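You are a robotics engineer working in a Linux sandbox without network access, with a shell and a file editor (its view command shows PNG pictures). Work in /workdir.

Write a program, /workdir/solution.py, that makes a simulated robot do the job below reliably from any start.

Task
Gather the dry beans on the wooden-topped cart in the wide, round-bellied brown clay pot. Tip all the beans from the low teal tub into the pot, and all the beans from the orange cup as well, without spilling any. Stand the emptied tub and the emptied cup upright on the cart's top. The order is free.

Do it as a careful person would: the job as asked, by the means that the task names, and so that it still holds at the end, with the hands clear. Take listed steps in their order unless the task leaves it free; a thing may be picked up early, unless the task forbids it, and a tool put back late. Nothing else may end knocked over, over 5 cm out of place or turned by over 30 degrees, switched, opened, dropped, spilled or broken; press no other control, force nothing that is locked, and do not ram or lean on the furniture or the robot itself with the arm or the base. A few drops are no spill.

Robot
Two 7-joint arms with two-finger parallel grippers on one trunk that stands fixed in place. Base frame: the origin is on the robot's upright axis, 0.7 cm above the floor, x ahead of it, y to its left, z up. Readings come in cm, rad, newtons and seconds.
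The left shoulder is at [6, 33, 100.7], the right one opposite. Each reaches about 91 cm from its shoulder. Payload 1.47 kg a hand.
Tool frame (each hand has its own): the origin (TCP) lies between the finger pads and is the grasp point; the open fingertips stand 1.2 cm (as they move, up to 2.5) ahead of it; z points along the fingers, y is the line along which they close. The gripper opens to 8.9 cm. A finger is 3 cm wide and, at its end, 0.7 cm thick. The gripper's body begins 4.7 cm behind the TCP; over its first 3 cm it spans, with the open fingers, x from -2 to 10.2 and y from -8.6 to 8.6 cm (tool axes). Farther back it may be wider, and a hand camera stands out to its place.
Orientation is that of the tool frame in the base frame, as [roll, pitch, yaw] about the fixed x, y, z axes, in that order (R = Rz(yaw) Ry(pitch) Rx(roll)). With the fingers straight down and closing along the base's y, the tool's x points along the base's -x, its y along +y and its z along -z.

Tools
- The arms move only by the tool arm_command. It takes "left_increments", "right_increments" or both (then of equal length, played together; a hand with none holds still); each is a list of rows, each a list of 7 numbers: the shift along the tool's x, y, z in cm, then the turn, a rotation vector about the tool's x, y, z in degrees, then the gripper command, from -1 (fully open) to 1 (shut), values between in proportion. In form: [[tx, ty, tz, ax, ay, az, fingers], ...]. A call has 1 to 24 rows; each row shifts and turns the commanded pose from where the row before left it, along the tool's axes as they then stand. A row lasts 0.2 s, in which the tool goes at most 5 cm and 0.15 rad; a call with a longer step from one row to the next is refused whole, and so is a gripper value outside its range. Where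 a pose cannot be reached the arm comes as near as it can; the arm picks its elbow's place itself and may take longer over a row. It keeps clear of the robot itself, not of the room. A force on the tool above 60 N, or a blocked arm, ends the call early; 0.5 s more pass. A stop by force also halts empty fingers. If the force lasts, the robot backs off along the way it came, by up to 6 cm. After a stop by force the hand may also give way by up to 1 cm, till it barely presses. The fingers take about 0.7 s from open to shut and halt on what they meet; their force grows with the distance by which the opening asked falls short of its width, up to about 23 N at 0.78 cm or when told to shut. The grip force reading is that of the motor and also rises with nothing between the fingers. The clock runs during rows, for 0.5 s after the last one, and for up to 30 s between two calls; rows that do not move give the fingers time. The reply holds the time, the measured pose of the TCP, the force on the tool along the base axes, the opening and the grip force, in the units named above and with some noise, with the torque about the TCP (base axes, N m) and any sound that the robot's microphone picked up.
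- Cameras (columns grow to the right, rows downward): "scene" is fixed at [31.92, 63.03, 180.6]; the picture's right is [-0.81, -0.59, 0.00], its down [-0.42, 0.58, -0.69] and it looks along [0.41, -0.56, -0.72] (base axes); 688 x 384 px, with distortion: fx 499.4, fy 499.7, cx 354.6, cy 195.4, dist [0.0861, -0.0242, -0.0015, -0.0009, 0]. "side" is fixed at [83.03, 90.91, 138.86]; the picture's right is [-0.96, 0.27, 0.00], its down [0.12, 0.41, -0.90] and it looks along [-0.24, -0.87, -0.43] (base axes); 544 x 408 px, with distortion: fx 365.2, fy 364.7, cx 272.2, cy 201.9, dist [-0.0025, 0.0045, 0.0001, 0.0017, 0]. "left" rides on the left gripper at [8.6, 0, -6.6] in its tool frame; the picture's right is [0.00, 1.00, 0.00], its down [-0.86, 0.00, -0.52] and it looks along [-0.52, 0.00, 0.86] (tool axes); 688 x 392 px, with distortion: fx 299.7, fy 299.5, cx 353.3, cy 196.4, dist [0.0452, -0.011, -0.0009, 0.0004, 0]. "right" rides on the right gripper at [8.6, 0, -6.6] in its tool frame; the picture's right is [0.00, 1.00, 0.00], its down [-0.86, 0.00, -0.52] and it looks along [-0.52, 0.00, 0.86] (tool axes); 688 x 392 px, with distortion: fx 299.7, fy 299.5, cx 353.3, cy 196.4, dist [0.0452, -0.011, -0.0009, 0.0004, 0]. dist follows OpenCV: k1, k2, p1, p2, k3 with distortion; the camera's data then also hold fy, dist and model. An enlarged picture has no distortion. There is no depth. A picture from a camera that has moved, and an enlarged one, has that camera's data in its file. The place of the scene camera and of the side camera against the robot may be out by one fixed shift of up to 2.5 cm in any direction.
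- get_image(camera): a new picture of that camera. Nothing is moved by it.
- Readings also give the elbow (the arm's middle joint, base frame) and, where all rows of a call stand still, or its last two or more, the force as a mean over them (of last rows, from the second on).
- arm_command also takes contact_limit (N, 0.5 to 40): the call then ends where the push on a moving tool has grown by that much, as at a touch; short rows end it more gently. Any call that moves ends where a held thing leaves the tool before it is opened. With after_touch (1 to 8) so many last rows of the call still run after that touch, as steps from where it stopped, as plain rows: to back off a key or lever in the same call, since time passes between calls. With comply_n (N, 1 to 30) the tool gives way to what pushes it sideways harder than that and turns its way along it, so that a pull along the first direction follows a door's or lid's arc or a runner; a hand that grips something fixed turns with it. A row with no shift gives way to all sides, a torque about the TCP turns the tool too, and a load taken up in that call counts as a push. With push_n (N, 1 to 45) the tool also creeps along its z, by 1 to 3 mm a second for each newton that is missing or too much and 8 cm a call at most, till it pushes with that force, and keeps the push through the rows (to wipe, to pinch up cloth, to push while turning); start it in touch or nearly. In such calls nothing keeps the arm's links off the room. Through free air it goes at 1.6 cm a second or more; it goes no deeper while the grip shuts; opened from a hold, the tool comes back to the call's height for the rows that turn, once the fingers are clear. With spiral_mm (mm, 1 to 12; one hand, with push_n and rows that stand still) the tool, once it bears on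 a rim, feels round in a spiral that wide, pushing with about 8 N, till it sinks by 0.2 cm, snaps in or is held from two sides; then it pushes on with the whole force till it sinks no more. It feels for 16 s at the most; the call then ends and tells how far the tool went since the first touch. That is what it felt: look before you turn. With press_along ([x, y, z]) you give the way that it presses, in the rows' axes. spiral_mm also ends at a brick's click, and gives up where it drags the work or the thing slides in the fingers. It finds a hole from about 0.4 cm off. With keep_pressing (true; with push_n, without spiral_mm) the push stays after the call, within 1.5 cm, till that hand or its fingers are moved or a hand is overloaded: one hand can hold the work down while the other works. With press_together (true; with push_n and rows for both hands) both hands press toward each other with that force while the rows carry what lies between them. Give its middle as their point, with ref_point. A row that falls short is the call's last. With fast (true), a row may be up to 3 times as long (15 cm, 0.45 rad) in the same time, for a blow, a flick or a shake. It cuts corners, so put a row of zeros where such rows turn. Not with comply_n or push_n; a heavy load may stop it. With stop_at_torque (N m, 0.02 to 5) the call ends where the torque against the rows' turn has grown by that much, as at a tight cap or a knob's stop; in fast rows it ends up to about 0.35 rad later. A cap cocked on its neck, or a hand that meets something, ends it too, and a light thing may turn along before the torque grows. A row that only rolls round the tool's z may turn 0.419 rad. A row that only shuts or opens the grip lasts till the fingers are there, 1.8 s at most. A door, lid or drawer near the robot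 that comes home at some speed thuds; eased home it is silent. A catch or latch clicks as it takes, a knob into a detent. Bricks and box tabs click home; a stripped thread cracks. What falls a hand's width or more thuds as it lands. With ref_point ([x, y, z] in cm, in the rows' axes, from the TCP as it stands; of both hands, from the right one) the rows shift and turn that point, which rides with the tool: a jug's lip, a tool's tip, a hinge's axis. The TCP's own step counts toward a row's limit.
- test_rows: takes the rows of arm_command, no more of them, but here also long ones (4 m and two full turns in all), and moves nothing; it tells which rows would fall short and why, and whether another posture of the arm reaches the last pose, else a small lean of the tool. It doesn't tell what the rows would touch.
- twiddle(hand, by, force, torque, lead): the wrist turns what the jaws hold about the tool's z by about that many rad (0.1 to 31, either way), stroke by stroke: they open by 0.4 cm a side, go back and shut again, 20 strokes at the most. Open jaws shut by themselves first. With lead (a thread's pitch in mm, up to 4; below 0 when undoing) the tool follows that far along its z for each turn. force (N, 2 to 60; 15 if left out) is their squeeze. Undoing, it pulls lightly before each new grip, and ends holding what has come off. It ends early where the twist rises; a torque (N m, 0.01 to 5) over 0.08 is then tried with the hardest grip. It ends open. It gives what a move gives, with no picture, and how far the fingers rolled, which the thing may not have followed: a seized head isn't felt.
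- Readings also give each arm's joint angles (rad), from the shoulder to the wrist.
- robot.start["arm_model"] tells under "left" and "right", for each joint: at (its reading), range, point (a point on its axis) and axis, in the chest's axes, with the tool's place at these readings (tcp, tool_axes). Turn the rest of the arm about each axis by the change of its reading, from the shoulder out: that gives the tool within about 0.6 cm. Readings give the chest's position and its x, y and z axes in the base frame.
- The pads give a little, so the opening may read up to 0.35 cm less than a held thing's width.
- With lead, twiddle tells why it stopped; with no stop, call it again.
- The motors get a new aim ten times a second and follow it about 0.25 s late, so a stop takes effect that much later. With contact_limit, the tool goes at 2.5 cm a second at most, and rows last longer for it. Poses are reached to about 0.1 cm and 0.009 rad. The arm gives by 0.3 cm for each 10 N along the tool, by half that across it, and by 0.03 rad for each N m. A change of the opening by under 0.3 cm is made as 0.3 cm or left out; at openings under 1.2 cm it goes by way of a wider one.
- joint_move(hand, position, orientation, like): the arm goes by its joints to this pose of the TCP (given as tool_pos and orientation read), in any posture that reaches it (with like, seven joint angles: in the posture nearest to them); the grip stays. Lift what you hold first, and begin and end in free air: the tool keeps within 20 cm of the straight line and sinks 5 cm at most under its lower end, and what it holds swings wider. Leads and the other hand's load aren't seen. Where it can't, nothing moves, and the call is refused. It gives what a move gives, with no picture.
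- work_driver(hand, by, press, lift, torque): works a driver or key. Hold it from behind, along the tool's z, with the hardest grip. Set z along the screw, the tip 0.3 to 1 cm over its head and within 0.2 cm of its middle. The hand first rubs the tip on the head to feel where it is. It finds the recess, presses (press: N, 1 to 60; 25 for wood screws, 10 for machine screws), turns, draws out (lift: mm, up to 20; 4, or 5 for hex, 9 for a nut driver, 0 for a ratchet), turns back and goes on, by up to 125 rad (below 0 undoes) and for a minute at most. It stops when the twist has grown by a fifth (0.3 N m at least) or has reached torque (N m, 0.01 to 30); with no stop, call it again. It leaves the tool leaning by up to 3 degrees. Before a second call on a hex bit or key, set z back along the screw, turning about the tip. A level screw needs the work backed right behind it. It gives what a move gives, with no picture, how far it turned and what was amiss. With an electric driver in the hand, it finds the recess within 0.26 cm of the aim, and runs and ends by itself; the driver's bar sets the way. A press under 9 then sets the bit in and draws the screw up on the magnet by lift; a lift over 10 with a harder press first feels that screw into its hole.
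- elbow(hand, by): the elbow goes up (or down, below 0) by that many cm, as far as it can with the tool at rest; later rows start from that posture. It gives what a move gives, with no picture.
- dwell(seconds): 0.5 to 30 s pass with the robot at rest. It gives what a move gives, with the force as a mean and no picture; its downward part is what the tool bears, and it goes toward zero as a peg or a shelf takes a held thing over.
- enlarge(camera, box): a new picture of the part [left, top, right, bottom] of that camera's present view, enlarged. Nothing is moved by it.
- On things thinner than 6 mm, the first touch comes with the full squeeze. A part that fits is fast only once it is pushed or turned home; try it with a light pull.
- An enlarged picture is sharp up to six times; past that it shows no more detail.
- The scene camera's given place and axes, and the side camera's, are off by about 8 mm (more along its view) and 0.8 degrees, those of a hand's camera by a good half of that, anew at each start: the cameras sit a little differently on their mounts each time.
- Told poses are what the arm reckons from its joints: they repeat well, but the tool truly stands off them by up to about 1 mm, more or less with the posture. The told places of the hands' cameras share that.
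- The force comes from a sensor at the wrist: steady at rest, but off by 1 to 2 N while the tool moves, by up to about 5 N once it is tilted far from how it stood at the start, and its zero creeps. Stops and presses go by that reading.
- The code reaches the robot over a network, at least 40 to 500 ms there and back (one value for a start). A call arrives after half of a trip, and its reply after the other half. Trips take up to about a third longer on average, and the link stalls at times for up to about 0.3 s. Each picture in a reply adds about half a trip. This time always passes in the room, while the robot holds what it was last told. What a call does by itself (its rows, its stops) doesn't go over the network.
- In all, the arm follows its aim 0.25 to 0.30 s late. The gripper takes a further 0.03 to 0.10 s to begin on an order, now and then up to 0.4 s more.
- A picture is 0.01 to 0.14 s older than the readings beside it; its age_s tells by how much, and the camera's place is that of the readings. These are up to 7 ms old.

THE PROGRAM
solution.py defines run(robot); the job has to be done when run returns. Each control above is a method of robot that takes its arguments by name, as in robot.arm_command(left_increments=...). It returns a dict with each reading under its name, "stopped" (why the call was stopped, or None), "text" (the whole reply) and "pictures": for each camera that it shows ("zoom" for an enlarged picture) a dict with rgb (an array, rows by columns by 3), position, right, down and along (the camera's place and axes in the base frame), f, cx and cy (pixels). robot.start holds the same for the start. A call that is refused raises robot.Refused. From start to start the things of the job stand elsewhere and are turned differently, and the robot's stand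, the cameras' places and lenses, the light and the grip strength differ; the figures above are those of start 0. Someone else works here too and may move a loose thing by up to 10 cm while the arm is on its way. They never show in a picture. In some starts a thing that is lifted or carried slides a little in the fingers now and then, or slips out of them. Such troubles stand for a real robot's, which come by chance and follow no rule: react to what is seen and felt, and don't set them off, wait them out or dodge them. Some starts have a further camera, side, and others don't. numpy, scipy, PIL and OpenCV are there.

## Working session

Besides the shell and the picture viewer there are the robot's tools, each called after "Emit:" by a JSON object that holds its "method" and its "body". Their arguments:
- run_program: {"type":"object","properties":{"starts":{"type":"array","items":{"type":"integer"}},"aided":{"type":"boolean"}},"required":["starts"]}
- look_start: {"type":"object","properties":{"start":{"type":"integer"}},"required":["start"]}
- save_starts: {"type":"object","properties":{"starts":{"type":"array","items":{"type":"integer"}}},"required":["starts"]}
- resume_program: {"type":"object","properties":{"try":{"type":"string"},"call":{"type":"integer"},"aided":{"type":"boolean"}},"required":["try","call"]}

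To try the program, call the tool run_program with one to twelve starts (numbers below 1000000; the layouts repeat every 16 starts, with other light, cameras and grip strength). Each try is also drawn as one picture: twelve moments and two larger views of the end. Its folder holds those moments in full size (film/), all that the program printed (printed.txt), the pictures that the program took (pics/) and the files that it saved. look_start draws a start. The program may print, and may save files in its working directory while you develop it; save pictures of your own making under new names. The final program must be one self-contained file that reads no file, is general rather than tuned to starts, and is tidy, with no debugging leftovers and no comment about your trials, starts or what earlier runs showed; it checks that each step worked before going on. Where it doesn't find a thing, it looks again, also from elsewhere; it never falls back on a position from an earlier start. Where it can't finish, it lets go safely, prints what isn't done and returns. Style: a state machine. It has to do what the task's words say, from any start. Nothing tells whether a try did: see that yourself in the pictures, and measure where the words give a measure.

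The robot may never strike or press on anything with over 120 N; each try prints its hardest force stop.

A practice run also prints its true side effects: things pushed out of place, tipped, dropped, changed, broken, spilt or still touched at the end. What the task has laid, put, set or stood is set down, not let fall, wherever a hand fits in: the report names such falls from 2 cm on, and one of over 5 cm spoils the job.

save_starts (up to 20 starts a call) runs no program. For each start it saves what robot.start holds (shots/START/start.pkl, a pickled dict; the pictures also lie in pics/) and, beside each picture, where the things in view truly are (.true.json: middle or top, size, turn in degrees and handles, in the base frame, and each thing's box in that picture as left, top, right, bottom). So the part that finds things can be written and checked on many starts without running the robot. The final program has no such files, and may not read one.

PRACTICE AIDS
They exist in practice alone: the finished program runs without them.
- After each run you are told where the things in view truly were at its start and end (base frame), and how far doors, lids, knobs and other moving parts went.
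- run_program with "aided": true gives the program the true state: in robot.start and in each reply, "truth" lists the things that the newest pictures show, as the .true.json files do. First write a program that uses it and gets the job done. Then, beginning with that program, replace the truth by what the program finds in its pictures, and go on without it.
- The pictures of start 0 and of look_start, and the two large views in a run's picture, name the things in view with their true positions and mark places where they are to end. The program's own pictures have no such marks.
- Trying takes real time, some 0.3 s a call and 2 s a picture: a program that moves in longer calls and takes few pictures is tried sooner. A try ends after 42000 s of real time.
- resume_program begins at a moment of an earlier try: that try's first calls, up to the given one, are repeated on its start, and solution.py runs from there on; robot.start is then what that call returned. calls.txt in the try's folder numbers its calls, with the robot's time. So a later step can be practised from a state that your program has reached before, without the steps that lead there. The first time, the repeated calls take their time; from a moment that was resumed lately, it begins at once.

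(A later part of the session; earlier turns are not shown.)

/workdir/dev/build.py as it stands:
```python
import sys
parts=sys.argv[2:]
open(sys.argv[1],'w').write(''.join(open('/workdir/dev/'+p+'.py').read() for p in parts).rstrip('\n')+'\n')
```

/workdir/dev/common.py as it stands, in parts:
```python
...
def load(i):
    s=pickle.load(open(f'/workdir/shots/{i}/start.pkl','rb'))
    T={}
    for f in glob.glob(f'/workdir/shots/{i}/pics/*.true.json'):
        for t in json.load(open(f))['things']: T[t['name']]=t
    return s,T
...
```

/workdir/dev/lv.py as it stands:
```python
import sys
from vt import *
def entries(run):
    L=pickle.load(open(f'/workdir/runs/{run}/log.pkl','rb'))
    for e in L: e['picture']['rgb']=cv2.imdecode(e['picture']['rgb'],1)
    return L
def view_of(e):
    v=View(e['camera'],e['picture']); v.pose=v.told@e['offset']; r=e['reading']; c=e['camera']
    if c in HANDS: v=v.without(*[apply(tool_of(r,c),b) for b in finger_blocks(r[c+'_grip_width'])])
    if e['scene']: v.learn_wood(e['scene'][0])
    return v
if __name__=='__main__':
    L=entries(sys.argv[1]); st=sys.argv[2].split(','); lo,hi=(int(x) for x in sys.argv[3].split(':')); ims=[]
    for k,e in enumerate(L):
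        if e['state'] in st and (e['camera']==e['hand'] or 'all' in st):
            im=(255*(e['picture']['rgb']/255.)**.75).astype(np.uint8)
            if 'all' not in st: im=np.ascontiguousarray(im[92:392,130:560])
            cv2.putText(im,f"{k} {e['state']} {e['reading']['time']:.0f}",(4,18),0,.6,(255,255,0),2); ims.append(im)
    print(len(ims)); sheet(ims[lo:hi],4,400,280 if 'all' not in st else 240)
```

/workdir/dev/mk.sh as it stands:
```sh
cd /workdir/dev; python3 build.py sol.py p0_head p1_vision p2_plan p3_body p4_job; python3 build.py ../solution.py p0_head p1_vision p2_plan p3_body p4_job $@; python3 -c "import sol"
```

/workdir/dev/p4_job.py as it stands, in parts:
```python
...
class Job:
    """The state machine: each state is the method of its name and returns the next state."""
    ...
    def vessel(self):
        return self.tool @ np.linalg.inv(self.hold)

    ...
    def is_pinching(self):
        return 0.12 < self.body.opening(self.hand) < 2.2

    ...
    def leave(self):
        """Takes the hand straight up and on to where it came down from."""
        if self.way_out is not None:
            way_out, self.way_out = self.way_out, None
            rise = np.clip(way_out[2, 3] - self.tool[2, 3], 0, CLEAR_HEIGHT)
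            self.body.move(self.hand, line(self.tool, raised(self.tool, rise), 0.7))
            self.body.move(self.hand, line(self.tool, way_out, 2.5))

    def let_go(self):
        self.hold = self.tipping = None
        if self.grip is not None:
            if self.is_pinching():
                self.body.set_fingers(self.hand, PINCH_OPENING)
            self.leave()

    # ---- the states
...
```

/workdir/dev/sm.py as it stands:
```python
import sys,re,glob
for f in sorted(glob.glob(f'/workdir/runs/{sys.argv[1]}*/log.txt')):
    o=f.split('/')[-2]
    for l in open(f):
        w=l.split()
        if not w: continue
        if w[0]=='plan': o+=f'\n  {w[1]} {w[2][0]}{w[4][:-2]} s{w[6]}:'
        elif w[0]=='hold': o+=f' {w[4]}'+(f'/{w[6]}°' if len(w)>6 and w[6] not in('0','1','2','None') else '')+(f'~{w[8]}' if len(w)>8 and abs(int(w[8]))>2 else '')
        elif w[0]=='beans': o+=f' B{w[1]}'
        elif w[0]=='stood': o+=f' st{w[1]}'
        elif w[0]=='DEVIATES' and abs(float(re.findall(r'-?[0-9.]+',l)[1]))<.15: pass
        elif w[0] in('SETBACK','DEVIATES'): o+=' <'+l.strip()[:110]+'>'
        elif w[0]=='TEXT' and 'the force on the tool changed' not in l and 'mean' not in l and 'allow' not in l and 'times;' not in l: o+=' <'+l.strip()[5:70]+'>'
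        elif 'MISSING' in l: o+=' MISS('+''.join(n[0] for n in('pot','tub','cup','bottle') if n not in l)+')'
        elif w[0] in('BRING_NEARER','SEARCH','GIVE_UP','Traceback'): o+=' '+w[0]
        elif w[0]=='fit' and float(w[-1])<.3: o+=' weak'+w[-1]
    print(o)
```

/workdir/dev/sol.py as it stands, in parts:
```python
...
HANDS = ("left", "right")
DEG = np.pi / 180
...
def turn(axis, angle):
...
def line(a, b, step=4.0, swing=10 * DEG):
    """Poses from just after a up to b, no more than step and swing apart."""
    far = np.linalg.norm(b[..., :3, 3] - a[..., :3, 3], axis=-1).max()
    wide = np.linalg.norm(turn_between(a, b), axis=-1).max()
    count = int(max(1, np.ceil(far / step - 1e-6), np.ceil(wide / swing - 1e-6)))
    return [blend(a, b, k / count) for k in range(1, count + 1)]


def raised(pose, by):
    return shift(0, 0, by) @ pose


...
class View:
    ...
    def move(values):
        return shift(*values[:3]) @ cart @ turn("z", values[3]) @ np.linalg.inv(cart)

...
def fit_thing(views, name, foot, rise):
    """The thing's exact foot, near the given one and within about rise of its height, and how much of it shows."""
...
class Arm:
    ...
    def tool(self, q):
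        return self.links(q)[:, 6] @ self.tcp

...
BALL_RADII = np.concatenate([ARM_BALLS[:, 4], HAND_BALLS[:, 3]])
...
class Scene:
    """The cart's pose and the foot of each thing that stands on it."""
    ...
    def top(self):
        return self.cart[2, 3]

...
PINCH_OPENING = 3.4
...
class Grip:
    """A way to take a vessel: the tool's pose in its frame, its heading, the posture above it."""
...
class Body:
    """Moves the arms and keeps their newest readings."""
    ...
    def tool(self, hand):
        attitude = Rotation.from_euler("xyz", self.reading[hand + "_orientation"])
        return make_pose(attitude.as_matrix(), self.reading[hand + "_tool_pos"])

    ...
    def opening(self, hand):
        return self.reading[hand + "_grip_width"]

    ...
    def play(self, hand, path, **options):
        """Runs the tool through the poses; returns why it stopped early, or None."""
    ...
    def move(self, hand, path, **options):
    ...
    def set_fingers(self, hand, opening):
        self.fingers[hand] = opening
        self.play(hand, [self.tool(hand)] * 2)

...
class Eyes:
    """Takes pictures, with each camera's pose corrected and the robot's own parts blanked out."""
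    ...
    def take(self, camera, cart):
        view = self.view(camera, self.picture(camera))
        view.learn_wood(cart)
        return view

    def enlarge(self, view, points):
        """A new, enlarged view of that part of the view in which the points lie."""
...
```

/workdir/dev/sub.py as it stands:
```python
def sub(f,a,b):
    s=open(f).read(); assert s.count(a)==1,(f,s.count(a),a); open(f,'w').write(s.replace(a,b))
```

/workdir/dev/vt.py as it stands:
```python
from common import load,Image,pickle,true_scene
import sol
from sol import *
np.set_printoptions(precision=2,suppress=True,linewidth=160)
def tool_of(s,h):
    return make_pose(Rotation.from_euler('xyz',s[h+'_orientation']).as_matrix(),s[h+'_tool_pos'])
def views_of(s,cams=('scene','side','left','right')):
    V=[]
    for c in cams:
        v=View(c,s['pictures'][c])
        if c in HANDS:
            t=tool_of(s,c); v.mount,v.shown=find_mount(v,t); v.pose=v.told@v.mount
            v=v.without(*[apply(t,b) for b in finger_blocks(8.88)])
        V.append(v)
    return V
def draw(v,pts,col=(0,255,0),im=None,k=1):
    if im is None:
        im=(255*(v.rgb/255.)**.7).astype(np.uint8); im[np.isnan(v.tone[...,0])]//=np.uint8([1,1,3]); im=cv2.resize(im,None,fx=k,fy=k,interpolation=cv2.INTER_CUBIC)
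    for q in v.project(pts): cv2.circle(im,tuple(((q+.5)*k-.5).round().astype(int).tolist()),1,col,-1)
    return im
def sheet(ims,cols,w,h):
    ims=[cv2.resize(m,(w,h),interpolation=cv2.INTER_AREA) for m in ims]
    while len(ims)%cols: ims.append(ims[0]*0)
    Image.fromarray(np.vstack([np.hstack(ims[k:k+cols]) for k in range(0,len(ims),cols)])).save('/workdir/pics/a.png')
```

Emit:
{"method": "resume_program", "body": {"try": "023_start80", "call": 155, "aided": true}}

```text
start 80: the program ran to its end; ended at 254 s after 9 calls; force stops 0; side effects: bean cup was dropped, not set down; picture: runs/024_start80/film.png
truly, at the start (base frame, cm): bean cup middle [82.2, 18.9, 88.5], turned -10.0 degrees; clay pot middle [74.9, -3.7, 91.5], turned -167.0 degrees; white cart top top [72.1, -2.4, 85.0], turned -85.0 degrees; small tub middle [84.5, -30.7, 87.1], turned -176.0 degrees
truly, at the end (base frame, cm): bean cup middle [81.6, 17.0, 88.5], turned -7.0 degrees; clay pot middle [74.9, -3.7, 91.5], turned -167.0 degrees; white cart top top [72.1, -2.4, 85.0], turned -85.0 degrees; small tub middle [84.4, -30.7, 87.1], turned -174.0 degrees; white cart drawer middle [64.7, 13.0, 71.9], slid to 0.0 (shut 0.0, open 26.5)
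truly, parts that move: white cart side top drawer slides from 0 (shut) to 265 (open) mm: 0 at the start, 0 to 0 on the way, 0 at the end; white cart side third drawer slides from 0 (shut) to 265 (open) mm: 28.4 at the start, 28.4 to 28.4 on the way, 28.4 at the end; white cart drawer slides from 0 (shut) to 265 (open) mm: 0 at the start, 0 to 0 on the way, 0 at the end
start [79.88, 16.44, 91.98] 1.28 27.6 [0.5, -0.3, -0.1] [([82.2, 18.9, 88.5], 0)] []
opened [79.89, 16.45, 91.93] 3.4 0.0 [0.4, 0.0, -1.7] [([82.9, 19.7, 88.6], 0)] []
up5 [79.9, 16.43, 96.92] 3.4 0.0 [0.3, -0.1, -2.0] [([82.8, 19.7, 93.5], 1)] []
up15 [79.8, 16.42, 107.47] 3.4 0.0 [0.3, -0.2, -0.6] [([81.6, 17.0, 88.5], 0)] ['heard: thud']
full [79.8, 16.43, 107.47] 8.84 0.1 [0.3, -0.1, -0.7] [([81.6, 17.0, 88.5], 0)] []
```

View /workdir/runs/024_start80/rel.png

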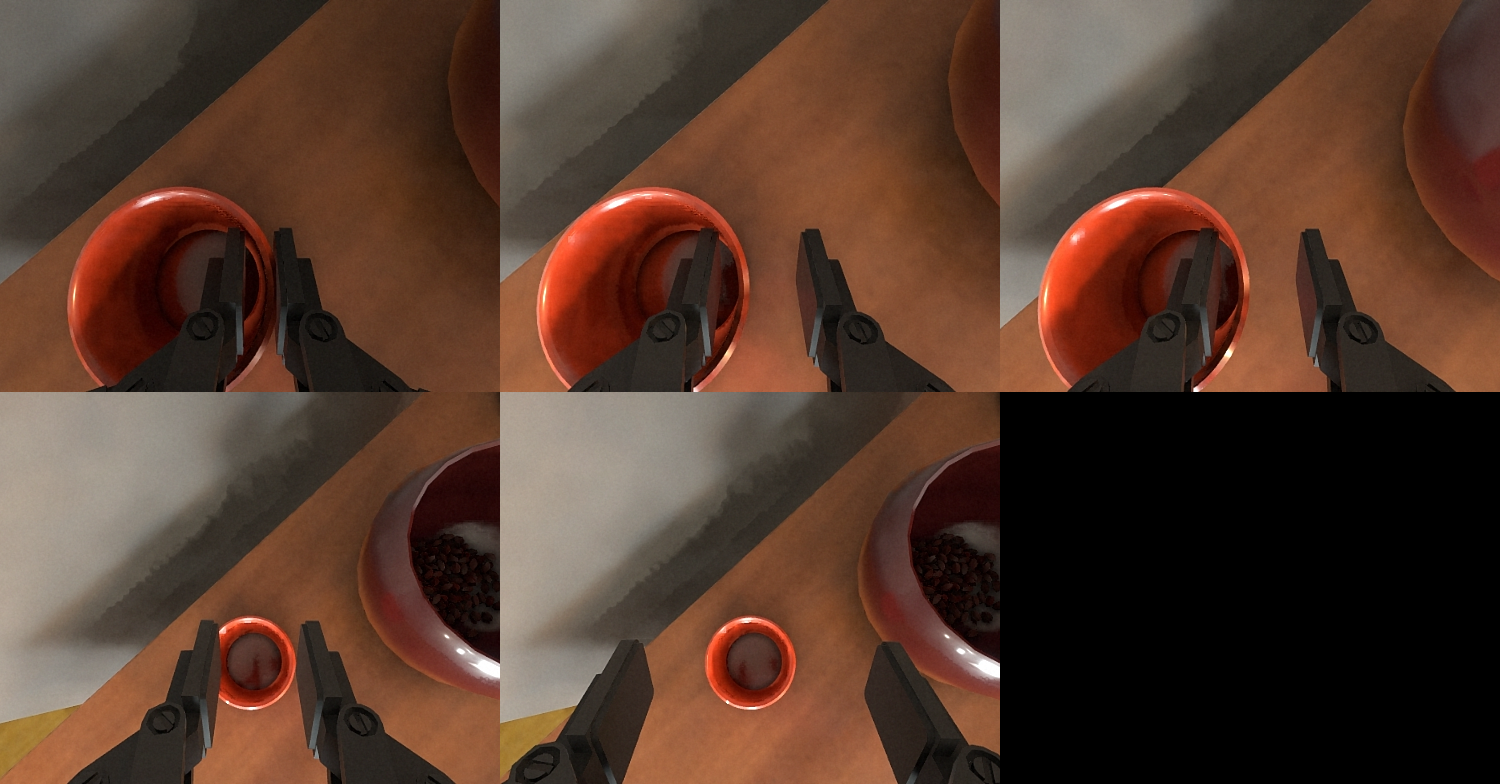

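```bash
cd /workdir/runs; for f in 0{19,20,21,22,23}*/log.txt; do awk -v f=${f%/log.txt} '/plan/{p=$2" "$3" "$5} /^PINCH/{s=1} /hold w/{ if(s==1){w0=$3; s=0}; w=$3} /stood/{print p, w0, w, f}' $f; done | sort | awk '{print $1,$3,$4,$5,substr($6,10)}' | sort | awk '{k=$1" "$2; a[k]=a[k]" "$3">"$4"("$5")"} END{for(k in a) print k":"a[k]}' | sort
```

```text
cup 24.0: 0.94>0.91(37) 1.12>1.12(37) 1.12>1.12(37) 1.15>1.15(37)
cup 30.0: 1.12>1.01(21)
cup 37.0: 1.32>1.32(45)
cup 45.0: 1.15>1.12(86) 1.15>1.15(38) 1.19>1.04(58) 1.2>1.04(69) 1.21>0.96(25) 1.22>0.86(53) 1.22>1.04(58) 1.24>1.03(28) 1.24>1.2(41) 1.24>1.24(50) 1.25>1.25(51) 1.27>1.24(60) 1.27>1.27(48) 1.28>1.28(80) 1.29>1.29(37) 1.3>1.01(58) 1.3>1.3(53) 1.31>0.99(32) 1.31>1.12(42) 1.32>0.99(75) 1.32>1.12(82) 1.32>1.28(39) 1.33>1.01(58) 1.34>1.34(72) 1.34>1.34(72) 1.35>1.15(44) 1.36>1.36(55) 1.36>1.36(56) 1.37>1.15(53) 1.37>1.33(47) 1.37>1.37(76)
cup 54.0: 1.15>1.01(83) 1.18>1.18(49) 1.19>1.19(53) 1.19>1.19(81) 1.23>1.19(37) 1.23>1.23(43) 1.24>1.24(78) 1.25>0.99(46) 1.25>1.12(75) 1.25>1.25(46) 1.28>0.88(83) 1.28>1.28(69) 1.31>1.04(84) 1.32>1.27(52)
cup 63.0: 0.99>0.9(77)
tub 30.0: 0.77>0.77(72) 0.8>0.8(56) 0.8>0.8(72)
tub 37.0: 0.82>0.82(51) 0.84>0.84(83) 0.85>0.67(76) 0.86>0.68(58) 0.89>0.79(28) 0.89>0.89(60) 0.91>0.91(42) 0.92>0.92(50) 0.96>0.8(82) 0.97>0.68(58)
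tub 45.0: 0.84>0.76(47) 0.87>0.78(25) 0.9>0.8(77) 0.91>0.91(81) 0.92>0.26(75) 0.92>0.77(39) 0.92>0.8(69) 0.92>0.88(55) 0.92>0.92(80) 0.93>0.93(49) 0.94>0.83(53) 0.94>0.94(37) 0.94>0.94(37) 0.95>0.85(44) 0.96>0.73(75) 0.96>0.96(43) 0.97>0.79(53) 0.99>0.87(32) 0.99>0.97(41) 1.0>1.0(48) 1.01>0.84(21)
tub 54.0: 0.79>0.72(84) 0.8>0.8(45) 0.8>0.8(52) 0.83>0.51(46) 0.83>0.72(46) 0.84>0.84(78) 0.86>0.86(58) 0.89>0.89(38) 0.89>0.89(86)
```

```bash
cd /workdir/dev; cat > x_rel.py <<'E'


def run(robot):
    np.set_printoptions(precision=2,suppress=True,linewidth=200)
    st=dict(robot.start)
    b=Body.__new__(Body); b.robot=robot; b.reading=st; b.fingers={'left':0.0,'right':3.4}
    h='left'; ims=[]
    def show(tag):
        r=robot.get_image(camera=h); t=[x for x in r.get('truth',[]) if x['name']=='bean cup']
        print(tag,b.reading[h+'_tool_pos'],b.opening(h),b.reading[h+'_force'],[(x['centre'],x.get('tilt')) for x in t],[l for l in b.reading['text'].splitlines() if 'heard' in l],(b.reading['stopped'] or '')[:30])
        ims.append(np.asarray(r['pictures'][h]['rgb'])[:,100:600])
    t0=b.tool(h)
    #SEQ
    b.set_fingers(h,PINCH_OPENING); show('opened')
    z=robot.enlarge(camera=h,box=[200,200,420,392])['pictures']['zoom']['rgb']; cv2.imwrite('zoom.png',(255*(np.asarray(z)[...,::-1]/255.)**.7).astype(np.uint8))
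    b.play(h,line(t0,raised(t0,-0.5),0.25),contact_limit=6); show('down')
    b.play(h,line(b.tool(h),raised(t0,1),0.5)); show('up1')
    b.play(h,line(b.tool(h),raised(t0,-1.0),0.25),contact_limit=10); show('down')
    b.play(h,line(b.tool(h),raised(t0,1),0.5)); show('up1')
E
sh mk.sh x_rel
```

```text
(no output)
```

Emit:
{"method": "resume_program", "body": {"try": "023_start80", "call": 155, "aided": true}}

```text
start 80: the program ran to its end; ended at 255 s after 11 calls; force stops 0; side effects: none; picture: runs/025_start80/film.png
truly, at the start (base frame, cm): bean cup middle [82.2, 18.9, 88.5], turned -10.0 degrees; clay pot middle [74.9, -3.7, 91.5], turned -167.0 degrees; white cart top top [72.1, -2.4, 85.0], turned -85.0 degrees; small tub middle [84.5, -30.7, 87.1], turned -176.0 degrees
truly, at the end (base frame, cm): bean cup middle [82.6, 19.4, 88.5], turned -9.0 degrees; clay pot middle [74.9, -3.7, 91.5], turned -167.0 degrees; white cart top top [72.1, -2.4, 85.0], turned -85.0 degrees; small tub middle [84.4, -30.7, 87.1], turned -174.0 degrees; white cart drawer middle [64.7, 13.0, 71.9], slid to 0.0 (shut 0.0, open 26.5)
truly, parts that move: white cart drawer slides from 0 (shut) to 265 (open) mm: 0 at the start, 0 to 0 on the way, 0 at the end
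opened [79.89, 16.45, 91.92] 3.4 [0.1, -0.2, -1.9] [([82.9, 19.7, 88.6], 0)] [] 
down [79.88, 16.4, 91.88] 3.4 [0.0, 0.1, 2.4] [([82.9, 19.7, 88.5], 0)] [] 
up1 [79.85, 16.45, 92.6] 3.4 [0.6, 0.1, -2.0] [([82.5, 19.4, 88.9], 8)] [] 
down [79.87, 16.43, 91.1] 3.4 [0.6, 0.1, 0.4] [([82.6, 19.4, 88.5], 0)] [] 
up1 [79.84, 16.45, 92.88] 3.4 [0.4, 0.2, -0.6] [([82.6, 19.4, 88.5], 0)] []
```

View /workdir/runs/025_start80/zoom.png

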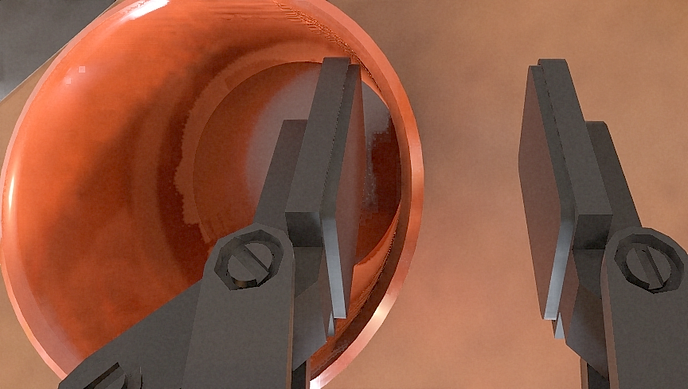

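```bash
cd /workdir/dev; python3 - <<'E'
from sub import sub
sub('p4_job.py','''    def let_go(self):
        self.hold = self.tipping = None
        if self.grip is not None:
            if self.is_pinching():
                self.body.set_fingers(self.hand, PINCH_OPENING)
            self.leave()
''','''    def rises_alone(self):
        """Raises the opened fingers a little and tells whether the vessel stayed where it stood."""
        view = self.eyes.take(self.hand, self.scene.cart)
        before, _ = fit_thing([view], self.name, self.scene.feet[self.name], 0.5)
        self.body.move(self.hand, line(self.tool, raised(self.tool, 1.2), 0.4))
        view = self.eyes.take(self.hand, self.scene.cart)
        after, shown = fit_thing([view], self.name, before, 1.0)
        return shown > 0.25 and np.linalg.norm(after - before) < 0.35

    def let_go(self):
        """Opens the fingers and takes the hand away; a vessel that clings is wiped off against the top."""
        self.hold = self.tipping = None
        if self.grip is None:
            return
        if self.is_pinching():
            self.body.set_fingers(self.hand, PINCH_OPENING)
            deeper = raised(self.tool, -0.8)
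            for push in (8, 14, 20):
                if self.name not in self.scene.feet or self.rises_alone():
                    break
                self.body.play(self.hand, line(self.tool, deeper, 0.3), contact_limit=push)
        self.leave()
''')
import pickle,numpy as np
L=pickle.load(open('/workdir/runs/023_start80/log.pkl','rb'))
e=[e for e in L if e['camera']=='left' and e['state']=='go_back'][-1]
open('x_rel.py','w').write(f'''

def run(robot):
    np.set_printoptions(precision=2,suppress=True,linewidth=200)
    b=Body.__new__(Body); b.robot=robot; b.reading=dict(robot.start); b.fingers={{'left':0.0,'right':3.4}}
    b.balls=lambda h: np.full((len(BALL_RADII),3),-1e3)
    j=Job.__new__(Job); j.body=b; j.eyes=Eyes(b); j.eyes.offsets['left']=np.array({e['offset'].tolist()})
    j.scene=Scene(np.array({e['scene'][0].tolist()})); j.name='cup'; j.grip=Grip('left',0,0,0,0); j.hold=np.array({e['hold'].tolist()})
    j.scene.feet['cup']=j.vessel[:3,3]; j.way_out=raised(j.tool,15.5)
    G=globals(); fi=fit_thing
    def fit(v,n,f,rise):
        r=fi(v,n,f,rise); t=[x for x in robot.get_image(camera='left').get('truth',[]) if x['name']=='bean cup']
        print(j.tool[2,3],r[0],round(r[1],2),[(x['centre'],x.get('tilt')) for x in t]); return r
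    G['fit_thing']=fit
    j.let_go()
''')
E
sh mk.sh x_rel
```

```text
(no output)
```

Emit:
{"method": "resume_program", "body": {"try": "023_start80", "call": 155, "aided": true}}

```text
start 80: the program ran to its end; ended at 259 s after 14 calls; force stops 0; side effects: none; picture: runs/026_start80/film.png
truly, at the start (base frame, cm): bean cup middle [82.2, 18.9, 88.5], turned -10.0 degrees; clay pot middle [74.9, -3.7, 91.5], turned -167.0 degrees; white cart top top [72.1, -2.4, 85.0], turned -85.0 degrees; small tub middle [84.5, -30.7, 87.1], turned -176.0 degrees
truly, at the end (base frame, cm): bean cup middle [82.3, 18.6, 88.5], turned -11.0 degrees; clay pot middle [74.9, -3.7, 91.5], turned -167.0 degrees; white cart top top [72.1, -2.4, 85.0], turned -85.0 degrees; small tub middle [84.4, -30.7, 87.1], turned -174.0 degrees; white cart drawer middle [64.7, 13.0, 71.9], slid to 0.0 (shut 0.0, open 26.5)
truly, parts that move: white cart drawer slides from 0 (shut) to 265 (open) mm: 0 at the start, 0 to 0 on the way, 0 at the end
91.92 [82.88 19.67 85.11] 0.67 [([82.9, 19.7, 88.6], 0)]
93.16 [82.78 19.58 86.22] 0.67 [([82.8, 19.6, 89.7], 1)]
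91.86 [82.94 19.73 85.11] 0.66 [([82.9, 19.8, 88.5], 0)]
92.3 [82.82 19.74 85.07] 0.59 [([82.6, 19.7, 88.8], 4)]
```

```bash
cd /workdir/dev; python3 - <<'E'
from sub import sub
sub('p4_job.py','''        self.body.move(self.hand, line(self.tool, raised(self.tool, 1.2), 0.4))
''','''        higher = raised(self.tool, 1.4)
        self.body.play(self.hand, line(self.tool, higher, 0.5))
        if higher[2, 3] - self.tool[2, 3] > 0.2:
            self.body.move(self.hand, line(self.tool, higher, 0.5))
''')
sub('p4_job.py','for push in (8, 14, 20):','for push in (8, 12, 16, 20):')
E
sh mk.sh x_rel
```

```text
(no output)
```

Emit:
{"method": "resume_program", "body": {"try": "023_start80", "call": 155, "aided": true}}

```text
start 80: the program ran to its end; ended at 265 s after 21 calls; force stops 0; side effects: none; picture: runs/027_start80/film.png
truly, at the start (base frame, cm): bean cup middle [82.2, 18.9, 88.5], turned -10.0 degrees; clay pot middle [74.9, -3.7, 91.5], turned -167.0 degrees; white cart top top [72.1, -2.4, 85.0], turned -85.0 degrees; small tub middle [84.5, -30.7, 87.1], turned -176.0 degrees
truly, at the end (base frame, cm): bean cup middle [82.3, 18.5, 88.5], turned -12.0 degrees; clay pot middle [74.9, -3.7, 91.5], turned -167.0 degrees; white cart top top [72.1, -2.4, 85.0], turned -85.0 degrees; small tub middle [84.4, -30.7, 87.1], turned -174.0 degrees; white cart drawer middle [64.7, 13.0, 71.9], slid to 0.0 (shut 0.0, open 26.5)
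truly, parts that move: white cart drawer slides from 0 (shut) to 265 (open) mm: 0 at the start, 0 to 0 on the way, 0 at the end
91.92 [82.88 19.67 85.11] 0.67 [([82.9, 19.7, 88.6], 0)]
93.33 [82.82 19.63 86.42] 0.69 [([82.8, 19.7, 90.0], 1)]
91.89 [82.87 19.72 85.11] 0.64 [([82.9, 19.8, 88.6], 0)]
93.37 [82.3  18.46 85.08] 0.68 [([82.3, 18.5, 88.5], 0)]
91.1 [82.3  18.45 85.06] 0.62 [([82.3, 18.5, 88.5], 0)]
92.56 [82.26 18.47 85.07] 0.72 [([82.3, 18.5, 88.5], 0)]
```

```bash
cd /workdir/dev; python3 - <<'E'
from sub import sub
sub('sm.py',"        if w[0]=='plan':","        if not l.startswith(' '): state=w[0]\n        if w[0]=='fit' and state in('RELEASE','RECOVER'): o+=' free%.2f/%s'%(sum(float(x)**2 for x in re.findall(r'-?[0-9.]+',l)[:3])**.5,w[-1])\n        elif w[0]=='plan':")
E
sh mk.sh x_log
```

```text
(no output)
```

Emit:
{"method": "run_program", "body": {"starts": [80,85,87,88,89,90,91,92,93,95], "aided": true}}

```text
start 80: the program ran to its end; ended at 198 s after 135 calls; force stops 0; side effects: none; picture: runs/028_start80/film.png
truly, at the start (base frame, cm): bean cup middle [82.2, 18.9, 88.5], turned -10.0 degrees; clay pot middle [74.9, -3.7, 91.5], turned -167.0 degrees; white cart top top [72.1, -2.4, 85.0], turned -85.0 degrees; small tub middle [84.5, -30.7, 87.1], turned -176.0 degrees
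truly, at the end (base frame, cm): bean cup middle [82.3, 18.9, 88.5], turned -11.0 degrees; clay pot middle [74.9, -3.7, 91.5], turned -167.0 degrees; white cart top top [72.1, -2.4, 85.0], turned -85.0 degrees; small tub middle [84.5, -30.7, 87.1], turned 165.0 degrees
truly, parts that move: white cart side top drawer slides from 0 (shut) to 265 (open) mm: 0 at the start, 0 to 0 on the way, 0 at the end; white cart side third drawer slides from 0 (shut) to 265 (open) mm: 28.4 at the start, 28.4 to 28.4 on the way, 28.4 at the end; white cart drawer slides from 0 (shut) to 265 (open) mm: 0 at the start, 0 to 0 on the way, 0 at the end
Done: tub and cup are tipped out and stand empty.

start 85: the program ran to its end; ended at 273 s after 192 calls; force stops 0; side effects: none; picture: runs/028_start85/film.png
truly, at the start (base frame, cm): bean cup middle [84.1, 16.7, 89.0], turned -93.0 degrees; clay pot middle [77.8, -14.3, 92.0], turned 99.0 degrees; white cart top top [70.6, -12.7, 85.5], turned -92.0 degrees; small tub middle [74.2, -38.6, 87.6], turned -8.0 degrees
truly, at the end (base frame, cm): bean cup middle [67.6, 5.0, 89.0], turned -102.0 degrees; clay pot middle [77.8, -14.3, 92.0], turned 99.0 degrees; white cart top top [70.6, -12.7, 85.5], turned -92.0 degrees; small tub middle [74.3, -38.6, 87.6], turned -10.0 degrees
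truly, parts that move: white cart side top drawer slides from 0 (shut) to 265 (open) mm: 48.2 at the start, 48.2 to 48.2 on the way, 48.2 at the end; white cart side third drawer slides from 0 (shut) to 265 (open) mm: 42.2 at the start, 42.2 to 42.2 on the way, 42.2 at the end; white cart drawer slides from 0 (shut) to 265 (open) mm: 0 at the start, 0 to 0 on the way, 0 at the end
Done: tub and cup are tipped out and stand empty.

start 87: the program ran to its end; ended at 174 s after 132 calls; force stops 0; side effects: none; picture: runs/028_start87/film.png
truly, at the start (base frame, cm): bean cup middle [68.2, 19.1, 89.2], turned 10.0 degrees; clay pot middle [79.9, -13.9, 92.2], turned -97.0 degrees; white cart top top [83.0, -3.2, 85.7], turned -91.0 degrees; small tub middle [88.9, -32.5, 87.8], turned -179.0 degrees
truly, at the end (base frame, cm): bean cup middle [70.2, 19.0, 89.2], turned 12.0 degrees; clay pot middle [79.9, -13.9, 92.2], turned -97.0 degrees; white cart top top [83.0, -3.2, 85.7], turned -91.0 degrees; small tub middle [89.0, -32.4, 87.8], turned 179.0 degrees
truly, parts that move: white cart drawer slides from 0 (shut) to 265 (open) mm: 0 at the start, 0 to 0 on the way, 0 at the end; white cart side top drawer slides from 0 (shut) to 265 (open) mm: 0 at the start, 0 to 0 on the way, 0 at the end; white cart side third drawer slides from 0 (shut) to 265 (open) mm: 25 at the start, 25 to 25 on the way, 25 at the end
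Done: tub and cup are tipped out and stand empty.

start 88: the program ran to its end; ended at 167 s after 133 calls; force stops 0; side effects: none; picture: runs/028_start88/film.png
truly, at the start (base frame, cm): bean cup middle [87.8, 27.5, 90.1], turned -13.0 degrees; clay pot middle [68.6, 3.2, 93.1], turned -73.0 degrees; white cart top top [76.7, -13.6, 86.6], turned -84.0 degrees; small tub middle [92.1, -35.0, 88.7], turned 116.0 degrees
truly, at the end (base frame, cm): bean cup middle [85.8, 27.2, 90.1], turned -17.0 degrees; clay pot middle [68.6, 3.2, 93.1], turned -73.0 degrees; white cart top top [76.7, -13.6, 86.6], turned -84.0 degrees; small tub middle [63.5, -13.0, 88.7], turned 138.0 degrees
truly, parts that move: white cart drawer slides from 0 (shut) to 265 (open) mm: 0 at the start, 0 to 0 on the way, 0 at the end; white cart side top drawer slides from 0 (shut) to 265 (open) mm: 0 at the start, 0 to 0 on the way, 0 at the end; white cart side third drawer slides from 0 (shut) to 265 (open) mm: 0 at the start, 0 to 0 on the way, 0 at the end
Done: tub and cup are tipped out and stand empty.

start 89: the program ran to its end; ended at 232 s after 133 calls; force stops 0; side effects: none; picture: runs/028_start89/film.png
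truly, at the start (base frame, cm): bean cup middle [55.8, -21.6, 88.3], turned 149.0 degrees; clay pot middle [75.0, -13.0, 91.3], turned 161.0 degrees; white cart top top [73.2, -26.3, 84.8], turned -50.0 degrees; small tub middle [80.1, -38.1, 86.9], turned 103.0 degrees
truly, at the end (base frame, cm): bean cup middle [55.9, -21.5, 88.3], turned 148.0 degrees; clay pot middle [75.0, -13.0, 91.3], turned 161.0 degrees; white cart top top [73.2, -26.3, 84.8], turned -50.0 degrees; small tub middle [80.2, -38.3, 86.9], turned 100.0 degrees
truly, parts that move: white cart drawer slides from 0 (shut) to 265 (open) mm: 0 at the start, 0 to 0 on the way, 0 at the end; white cart side top drawer slides from 0 (shut) to 265 (open) mm: 0 at the start, 0 to 0 on the way, 0 at the end; white cart side third drawer slides from 0 (shut) to 265 (open) mm: 0 at the start, 0 to 0 on the way, 0 at the end
Done: tub and cup are tipped out and stand empty.

start 90: the program ran to its end; ended at 196 s after 152 calls; force stops 0; side effects: none; picture: runs/028_start90/film.png
truly, at the start (base frame, cm): bean cup middle [88.2, 21.8, 90.1], turned 94.0 degrees; clay pot middle [75.5, 0.7, 93.1], turned -87.0 degrees; small tub middle [76.2, -34.2, 88.7], turned 5.0 degrees; baby lotion bottle middle [60.7, -32.2, 95.6], turned -126.0 degrees
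truly, at the end (base frame, cm): bean cup middle [88.3, 21.7, 90.1], turned 96.0 degrees; clay pot middle [75.5, 0.7, 93.1], turned -87.0 degrees; white cart top top [78.3, -3.3, 86.6], turned -96.0 degrees; small tub middle [76.2, -34.2, 88.7], turned 3.0 degrees; baby lotion bottle middle [60.7, -32.2, 95.6], turned -126.0 degrees
truly, parts that move: white cart drawer slides from 0 (shut) to 265 (open) mm: 0 at the start, 0 to 0 on the way, 0 at the end; white cart side top drawer slides from 0 (shut) to 265 (open) mm: 0 at the start, 0 to 0 on the way, 0 at the end; white cart side third drawer slides from 0 (shut) to 265 (open) mm: 0 at the start, 0 to 0 on the way, 0 at the end
Done: tub and cup are tipped out and stand empty.

start 91: the program ran to its end; ended at 172 s after 131 calls; force stops 0; side effects: none; picture: runs/028_start91/film.png
truly, at the start (base frame, cm): bean cup middle [62.3, 6.7, 88.6], turned -104.0 degrees; clay pot middle [71.5, -17.6, 91.6], turned 142.0 degrees; white cart top top [76.6, -13.7, 85.1], turned -41.0 degrees; small tub middle [92.0, -27.5, 87.2], turned 118.0 degrees
truly, at the end (base frame, cm): bean cup middle [62.3, 7.1, 88.6], turned -106.0 degrees; clay pot middle [71.5, -17.6, 91.6], turned 142.0 degrees; white cart top top [76.6, -13.7, 85.1], turned -41.0 degrees; small tub middle [89.9, -27.7, 87.2], turned 120.0 degrees
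truly, parts that move: white cart drawer slides from 0 (shut) to 265 (open) mm: 0 at the start, 0 to 0 on the way, 0 at the end; white cart side top drawer slides from 0 (shut) to 265 (open) mm: 0 at the start, 0 to 0 on the way, 0 at the end
Done: tub and cup are tipped out and stand empty.

start 92: the program ran to its end; ended at 233 s after 136 calls; force stops 0; side effects: none; picture: runs/028_start92/film.png
truly, at the start (base frame, cm): bean cup middle [56.0, 7.2, 89.0], turned 169.0 degrees; clay pot middle [75.1, 14.2, 91.9], turned -16.0 degrees; white cart top top [72.0, -3.6, 85.4], turned -94.0 degrees; small tub middle [65.1, -31.2, 87.6], turned 173.0 degrees
truly, at the end (base frame, cm): bean cup middle [67.2, -2.0, 89.0], turned 168.0 degrees; clay pot middle [75.1, 14.2, 91.9], turned -16.0 degrees; white cart top top [72.0, -3.6, 85.4], turned -94.0 degrees; small tub middle [63.0, -29.2, 87.6], turned 173.0 degrees
truly, parts that move: white cart drawer slides from 0 (shut) to 265 (open) mm: 0 at the start, 0 to 0 on the way, 0 at the end; white cart side top drawer slides from 0 (shut) to 265 (open) mm: 0 at the start, 0 to 0 on the way, 0 at the end; white cart side third drawer slides from 0 (shut) to 265 (open) mm: 0 at the start, 0 to 0 on the way, 0 at the end
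Done: tub and cup are tipped out and stand empty.

start 93: the program ran to its end; ended at 162 s after 131 calls; force stops 0; side effects: none; picture: runs/028_start93/film.png
truly, at the start (base frame, cm): bean cup middle [61.6, -50.6, 88.3], turned 92.0 degrees; clay pot middle [36.2, -56.5, 91.3], turned -108.0 degrees; white cart top top [46.4, -63.6, 84.8], turned -84.0 degrees; small tub middle [44.4, -81.1, 86.9], turned -57.0 degrees
truly, at the end (base frame, cm): bean cup middle [59.7, -50.7, 88.3], turned 90.0 degrees; clay pot middle [36.2, -56.5, 91.3], turned -108.0 degrees; white cart top top [46.4, -63.6, 84.8], turned -84.0 degrees; small tub middle [44.3, -81.1, 86.9], turned -58.0 degrees
truly, parts that move: white cart side top drawer slides from 0 (shut) to 265 (open) mm: 0 at the start, 0 to 0 on the way, 0 at the end; white cart drawer slides from 0 (shut) to 265 (open) mm: 0 at the start, 0 to 0 on the way, 0 at the end; white cart side third drawer slides from 0 (shut) to 265 (open) mm: 0 at the start, 0 to 0 on the way, 0 at the end
Done: tub and cup are tipped out and stand empty.

start 95: the program ran to its end; ended at 187 s after 135 calls; force stops 0; side effects: none; picture: runs/028_start95/film.png
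truly, at the start (base frame, cm): bean cup middle [80.8, 32.5, 88.9], turned -120.0 degrees; clay pot middle [69.5, -6.2, 91.9], turned 133.0 degrees; small tub middle [80.4, -37.5, 87.5], turned -86.0 degrees
truly, at the end (base frame, cm): bean cup middle [81.0, 30.2, 88.9], turned -120.0 degrees; clay pot middle [69.5, -6.2, 91.9], turned 133.0 degrees; white cart top top [71.6, -9.4, 85.4], turned -90.0 degrees; small tub middle [80.4, -37.5, 87.5], turned -86.0 degrees
truly, parts that move: white cart side top drawer slides from 0 (shut) to 265 (open) mm: 29.1 at the start, 29.1 to 29.1 on the way, 29.1 at the end; white cart side third drawer slides from 0 (shut) to 265 (open) mm: 0 at the start, 0 to 0 on the way, 0 at the end; white cart drawer slides from 0 (shut) to 265 (open) mm: 0 at the start, 0 to 0 on the way, 0 at the end
Done: tub and cup are tipped out and stand empty.
```

```bash
cd /workdir/dev; python3 sm.py 028
```

```text
028_start80
  tub r45 s1.9: 0.98 1.0 0.98 0.99 0.99 st-0.01 free0.03/0.66 B0.06
  cup l45 s2.3: 1.0 0.94 0.98 1.0 0.96 st-0.07 free0.04/0.72 B0.13
028_start85
  tub r45 s2.0: 1.01 1.0 1.01 1.01 0.99 st-0.04 free0.02/0.75 B0.07
  cup l54 s2.9: 1.04 0.95 BRING_NEARER 0.99 st-0.04 free0.03/0.68
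  cup r45 s2.3: 0.99 0.98 1.07 1.06 0.97 st-0.09 free0.96/0.59 free1.05/0.58 free1.79/0.55 free0.09/0.64 B0.12
028_start87
  cup r45 s2.4: <DEVIATES [ 0.84  0.17 -0.16  1.22 -0.11  1.39 -0.96] [-0.09  0.    0.11 -0.01 -0.02  0.01  0.01] None> 1.03 0.91 1.05 1.02 0.98 st-0.1 free0.30/0.62 B0.12
  tub r45 s1.1: 1.02 0.99 1.02 1.0 0.99 st-0.01 free0.02/0.75 B0.13
028_start88
  cup l45 s2.3: 1.03 1.02 1.09 1.02 0.85/3° st-0.03 free0.15/0.6 B0.1
  tub r30 s-1.5: <DEVIATES [-0.17  0.17  0.08  1.34  0.47  1.12 -0.82] [-0.07  0.    0.08  0.   -0.02 -0.01  0.02] None> 0.99 0.84 0.83 0.88/3°~3 0.88~3 st0.1 free0.08/0.67 B0.08
028_start89
  tub r45 s2.0: 0.98 0.96 0.96 1.0 0.95 st-0.08 free0.04/0.71 B0.08
  cup r45 s2.4: 0.94 0.97 1.04 1.05 0.99 st-0.01 free0.10/0.48 B0.15
028_start90
  cup l45 s1.9: 0.95 0.92 1.04 1.04 0.97 st-0.1 free0.04/0.47 B0.14
  tub r37 s0.9: <DEVIATES [-0.07 -0.21  0.87  2.42 -0.07 -0.12  0.85] [-0.01 -0.    0.03 -0.    0.08  0.   -0.07] None> 1.06 1.04 1.03 1.04 1.07 st0.15 free0.03/0.7 B0.08
028_start91
  cup r54 s3.1: 0.97 0.95 0.97 0.97 0.92 st-0.21 free0.09/0.61 B0.12
  tub r45 s1.7: 0.99 1.08 1.01 1.0 1.03 st0.08 free0.06/0.74 B0.07
028_start92
  cup l45 s2.3: 0.94 0.92 0.97 0.86/5° 0.83~5 st-0.15 free0.27/0.57 B0.15
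  tub l45 s1.5: 1.03 1.01 0.99/3° 1.0 0.96 st0.01 free0.06/0.71 B0.07
028_start93
  tub r45 s1.9: 0.99 0.99 0.99 1.02 0.98 st-0.02 free0.04/0.7 B0.1
  cup r63 s3.4: 0.94 0.96 1.0 0.98 0.95 st-0.14 free0.01/0.61 B0.15
028_start95
  tub r45 s1.9: 1.02 1.02 1.02 1.04 1.03 st0.09 free0.05/0.69 B0.08
  cup l45 s2.4: <DEVIATES [-0.04  0.17  0.16  1.64  0.19  0.62 -0.39] [-0.07  0.01  0.08 -0.   -0.03 -0.    0.02] None> 0.94 0.92 0.99 1.02 0.94 st-0.16 free0.28/0.6 B0.12
```

```bash
cd /workdir/dev; tail -22 /workdir/runs/028_start85/log.txt; for s in 87 92 95; do grep -A2 ^RELEASE /workdir/runs/028_start$s/log.txt | grep 'fit cup'; done; python3 - <<'E'
import pickle
L=pickle.load(open('/workdir/runs/028_start85/log.pkl','rb'))
for k,e in enumerate(L):
    if e['state']=='release' and e['camera']=='right' and e['name']=='cup' and e['hand']=='right':
        print(k,e['reading']['right_tool_pos'],e['reading']['right_force'],[(t['centre'],t.get('tilt')) for t in e['truth'] if t['name']=='bean cup'],e['scene'][1]['cup'].round(2))
E
python3 lv.py 028_start85 release 6:14
```

```text
TIP cup 200
GO_BACK cup 220
  hold w 1.25 firm 1.06 tilt 0 swung 0
  look pot[-0.14  0.32 -0.18] tub[ 0.07 -0.62 -0.18] bottle[-0.06 -0.61 -0.19] 
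GO_BACK cup 225
  hold w 1.25 firm 0.97 tilt 0 swung 0
  look pot[-0.15  0.4  -0.18] tub[-0.19 -0.27 -0.18] bottle[-1.4  -0.53 -0.19] 
SET_DOWN cup 225
  stop stopped in row 11 (right hand): the force on the tool changed by as much as was asked; the
  stood -0.09 from home [0. 0.]
RELEASE cup 236
  fit cup d [-0.07  0.45  0.85] err [-0.13  0.54 -0.52] shown 0.59
  fit cup d [-0.08  0.54  0.9 ] err [-0.05  0.5  -0.48] shown 0.58
  fit cup d [ 0.75 -1.59 -0.35] err [ 0.    0.21 -0.19] shown 0.55
  fit cup d [ 0.08 -0.01  0.04] err [ 0.04  0.22 -0.15] shown 0.64
  look pot[-0.15  0.36 -0.18] tub[-0.2  -0.22 -0.18] cup[-0.03  0.07 -0.16] bottle[-1.41 -0.46 -0.19] 
  TEXT 4.04 times; it has an f, cx and cy of its own
  beans 0.12
CHOOSE cup 261
FINISH cup 261
  DEVIATES [ 0.47 -0.09 -0.06  1.64 -0.15  0.93  0.27] [ 0.12 -0.   -0.12 -0.   -0.02 -0.    0.01] None
  look pot[-0.35  0.26 -0.18] tub[ 0.11 -0.17 -0.18] cup[ 0.09  0.16 -0.16] bottle[ 0.18 -0.16 -0.19] 
  fit cup d [-0.    0.21 -0.22] err [-0.03  0.18 -0.15] shown 0.62
  fit cup d [ 0.04 -0.17  0.21] err [-0.02 -0.03 -0.02] shown 0.57
  fit cup d [ 0.04  0.13 -0.25] err [ 0.11  0.17 -0.38] shown 0.6
74 [67.57, 2.48, 92.28] [0.6, -0.1, -2.1] [([67.0, 6.8, 89.0], 0)] [67.19  5.91 85.31]
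75 [67.57, 2.45, 93.73] [0.6, -0.2, -2.1] [([67.1, 6.7, 90.5], 1)] [67.19  5.91 85.31]
76 [67.69, 2.53, 92.21] [0.8, -0.8, 6.5] [([67.2, 6.8, 89.0], 1)] [67.19  5.91 85.31]
77 [67.69, 2.57, 93.61] [0.9, -0.1, -2.0] [([67.1, 6.9, 90.5], 0)] [67.19  5.91 85.31]
78 [67.61, 2.5, 92.23] [0.7, -0.5, 5.0] [([67.1, 6.8, 89.0], 1)] [67.19  5.91 85.31]
79 [67.58, 2.62, 93.68] [0.5, 0.3, -0.3] [([67.8, 5.0, 89.0], 0)] [67.19  5.91 85.31]
80 [67.58, 2.37, 91.42] [1.0, -0.1, 0.7] [([67.6, 5.0, 89.0], 0)] [67.19  5.91 85.31]
81 [67.55, 2.36, 92.81] [0.7, 0.1, -0.5] [([67.6, 5.0, 89.0], 0)] [67.19  5.91 85.31]
83 [67.6, 2.43, 107.9] [1.0, 0.1, -0.3] [([67.6, 5.0, 89.0], 0)] [67.19  5.91 85.31]
15
```

View /workdir/pics/a.png

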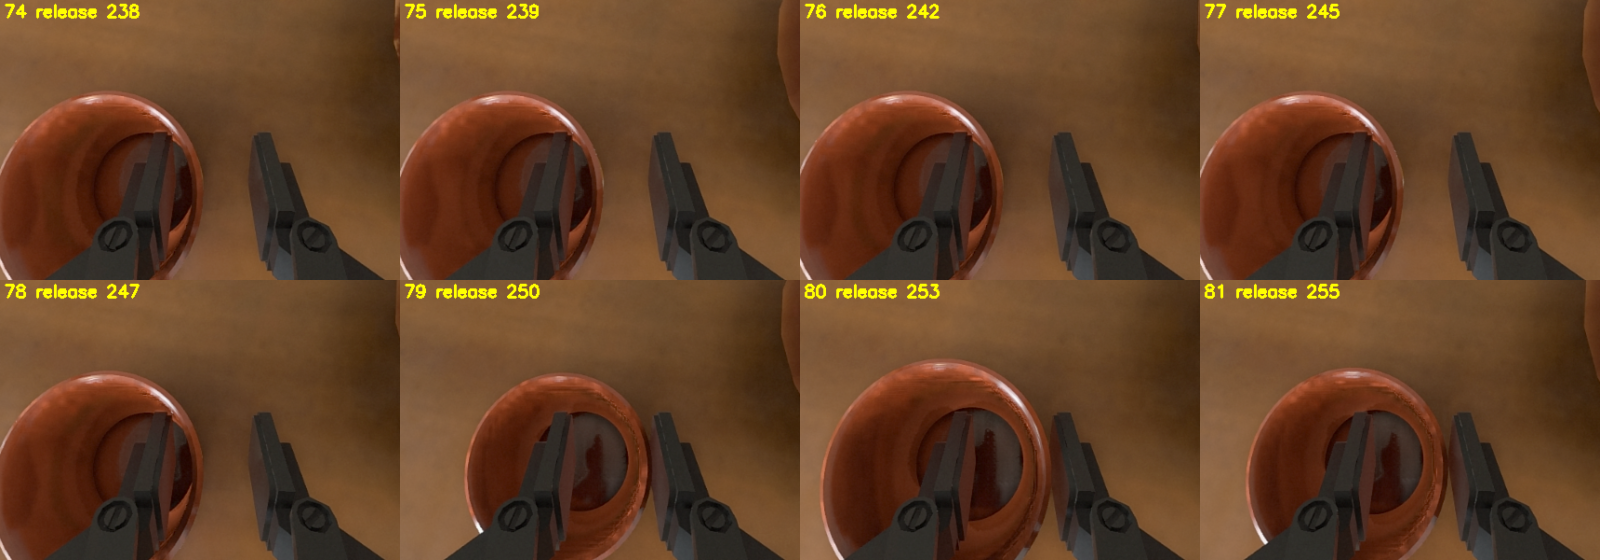

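```bash
cd /workdir/dev; awk '$2>224 && $2<240' /workdir/runs/028_start85/calls.txt; cat > mkrel.py <<'E'
import sys
seq=sys.stdin.read()
open('x_rel.py','w').write('''

def run(robot):
    b=Body.__new__(Body); b.robot=robot; b.reading=dict(robot.start)
    h=min(HANDS,key=b.opening); b.fingers={h:0.0}
    def show(tag):
        r=robot.get_image(camera=h); t=[x for x in r.get('truth',[]) if x['name']=='bean cup']
        print(tag,b.reading[h+'_tool_pos'],b.opening(h),b.reading[h+'_force'],*[(x['centre'],x.get('tilt')) for x in t],'stop' if b.reading['stopped'] else '')
    t0=b.tool(h)
    def up(): b.play(h,line(b.tool(h),raised(t0,1.4),0.5)); show('up')
    def back(): b.play(h,line(b.tool(h),t0,0.5),contact_limit=4)
'''+''.join('    '+l+'\n' for l in seq.splitlines()))
E
python3 mkrel.py <<'E'
show('start')
b.set_fingers(h,PINCH_OPENING); show('opened')
for a in (8,-8):
    b.play(h,line(b.tool(h),t0@turn('y',a*DEG),1,3*DEG),contact_limit=20); show(f'pitch{a}')
back(); up()
E
sh mk.sh x_rel
```

```text
150 224.9 s arm_command
151 225.1 s get_image
152 225.4 s get_image
153 225.8 s get_image
154 226.1 s get_image
155 232.7 s arm_command
156 235.7 s arm_command
157 237.5 s arm_command
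158 237.7 s get_image
159 239.2 s arm_command
160 239.4 s get_image
```

Emit:
{"method": "resume_program", "body": {"try": "028_start85", "call": 156, "aided": true}}

```text
start 85: the program ran to its end; ended at 245 s after 10 calls; force stops 0; side effects: none; picture: runs/029_start85/film.png
truly, at the start (base frame, cm): bean cup middle [84.1, 16.7, 89.0], turned -93.0 degrees; clay pot middle [77.8, -14.3, 92.0], turned 99.0 degrees; white cart top top [70.6, -12.7, 85.5], turned -92.0 degrees; small tub middle [74.2, -38.6, 87.6], turned -8.0 degrees
truly, at the end (base frame, cm): bean cup middle [67.2, 6.4, 89.0], turned -89.0 degrees; clay pot middle [77.8, -14.3, 92.0], turned 99.0 degrees; white cart top top [70.6, -12.7, 85.5], turned -92.0 degrees; small tub middle [74.3, -38.6, 87.6], turned -10.0 degrees; white cart drawer middle [65.0, 3.4, 72.3], slid to 0.0 (shut 0.0, open 26.5)
truly, parts that move: white cart side top drawer slides from 0 (shut) to 265 (open) mm: 48.2 at the start, 48.2 to 48.2 on the way, 48.2 at the end; white cart side third drawer slides from 0 (shut) to 265 (open) mm: 42.2 at the start, 42.2 to 42.2 on the way, 42.2 at the end; white cart drawer slides from 0 (shut) to 265 (open) mm: 0 at the start, 0 to 0 on the way, 0 at the end
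start [67.58, 2.48, 92.35] 1.25 [0.7, 0.1, -0.5] ([67.3, 5.7, 89.0], 0) stop
opened [67.56, 2.48, 92.28] 3.37 [0.6, -0.2, -2.2] ([67.0, 6.8, 89.0], 0) 
pitch8 [67.59, 2.54, 92.49] 3.4 [1.2, 0.4, 1.3] ([67.5, 7.0, 89.4], 8) 
pitch-8 [67.61, 2.49, 92.47] 3.37 [0.5, -0.7, 2.9] ([66.6, 6.8, 89.4], 8) 
up [67.55, 2.47, 93.82] 3.37 [0.6, 0.1, -0.5] ([67.2, 6.4, 89.0], 0)
```

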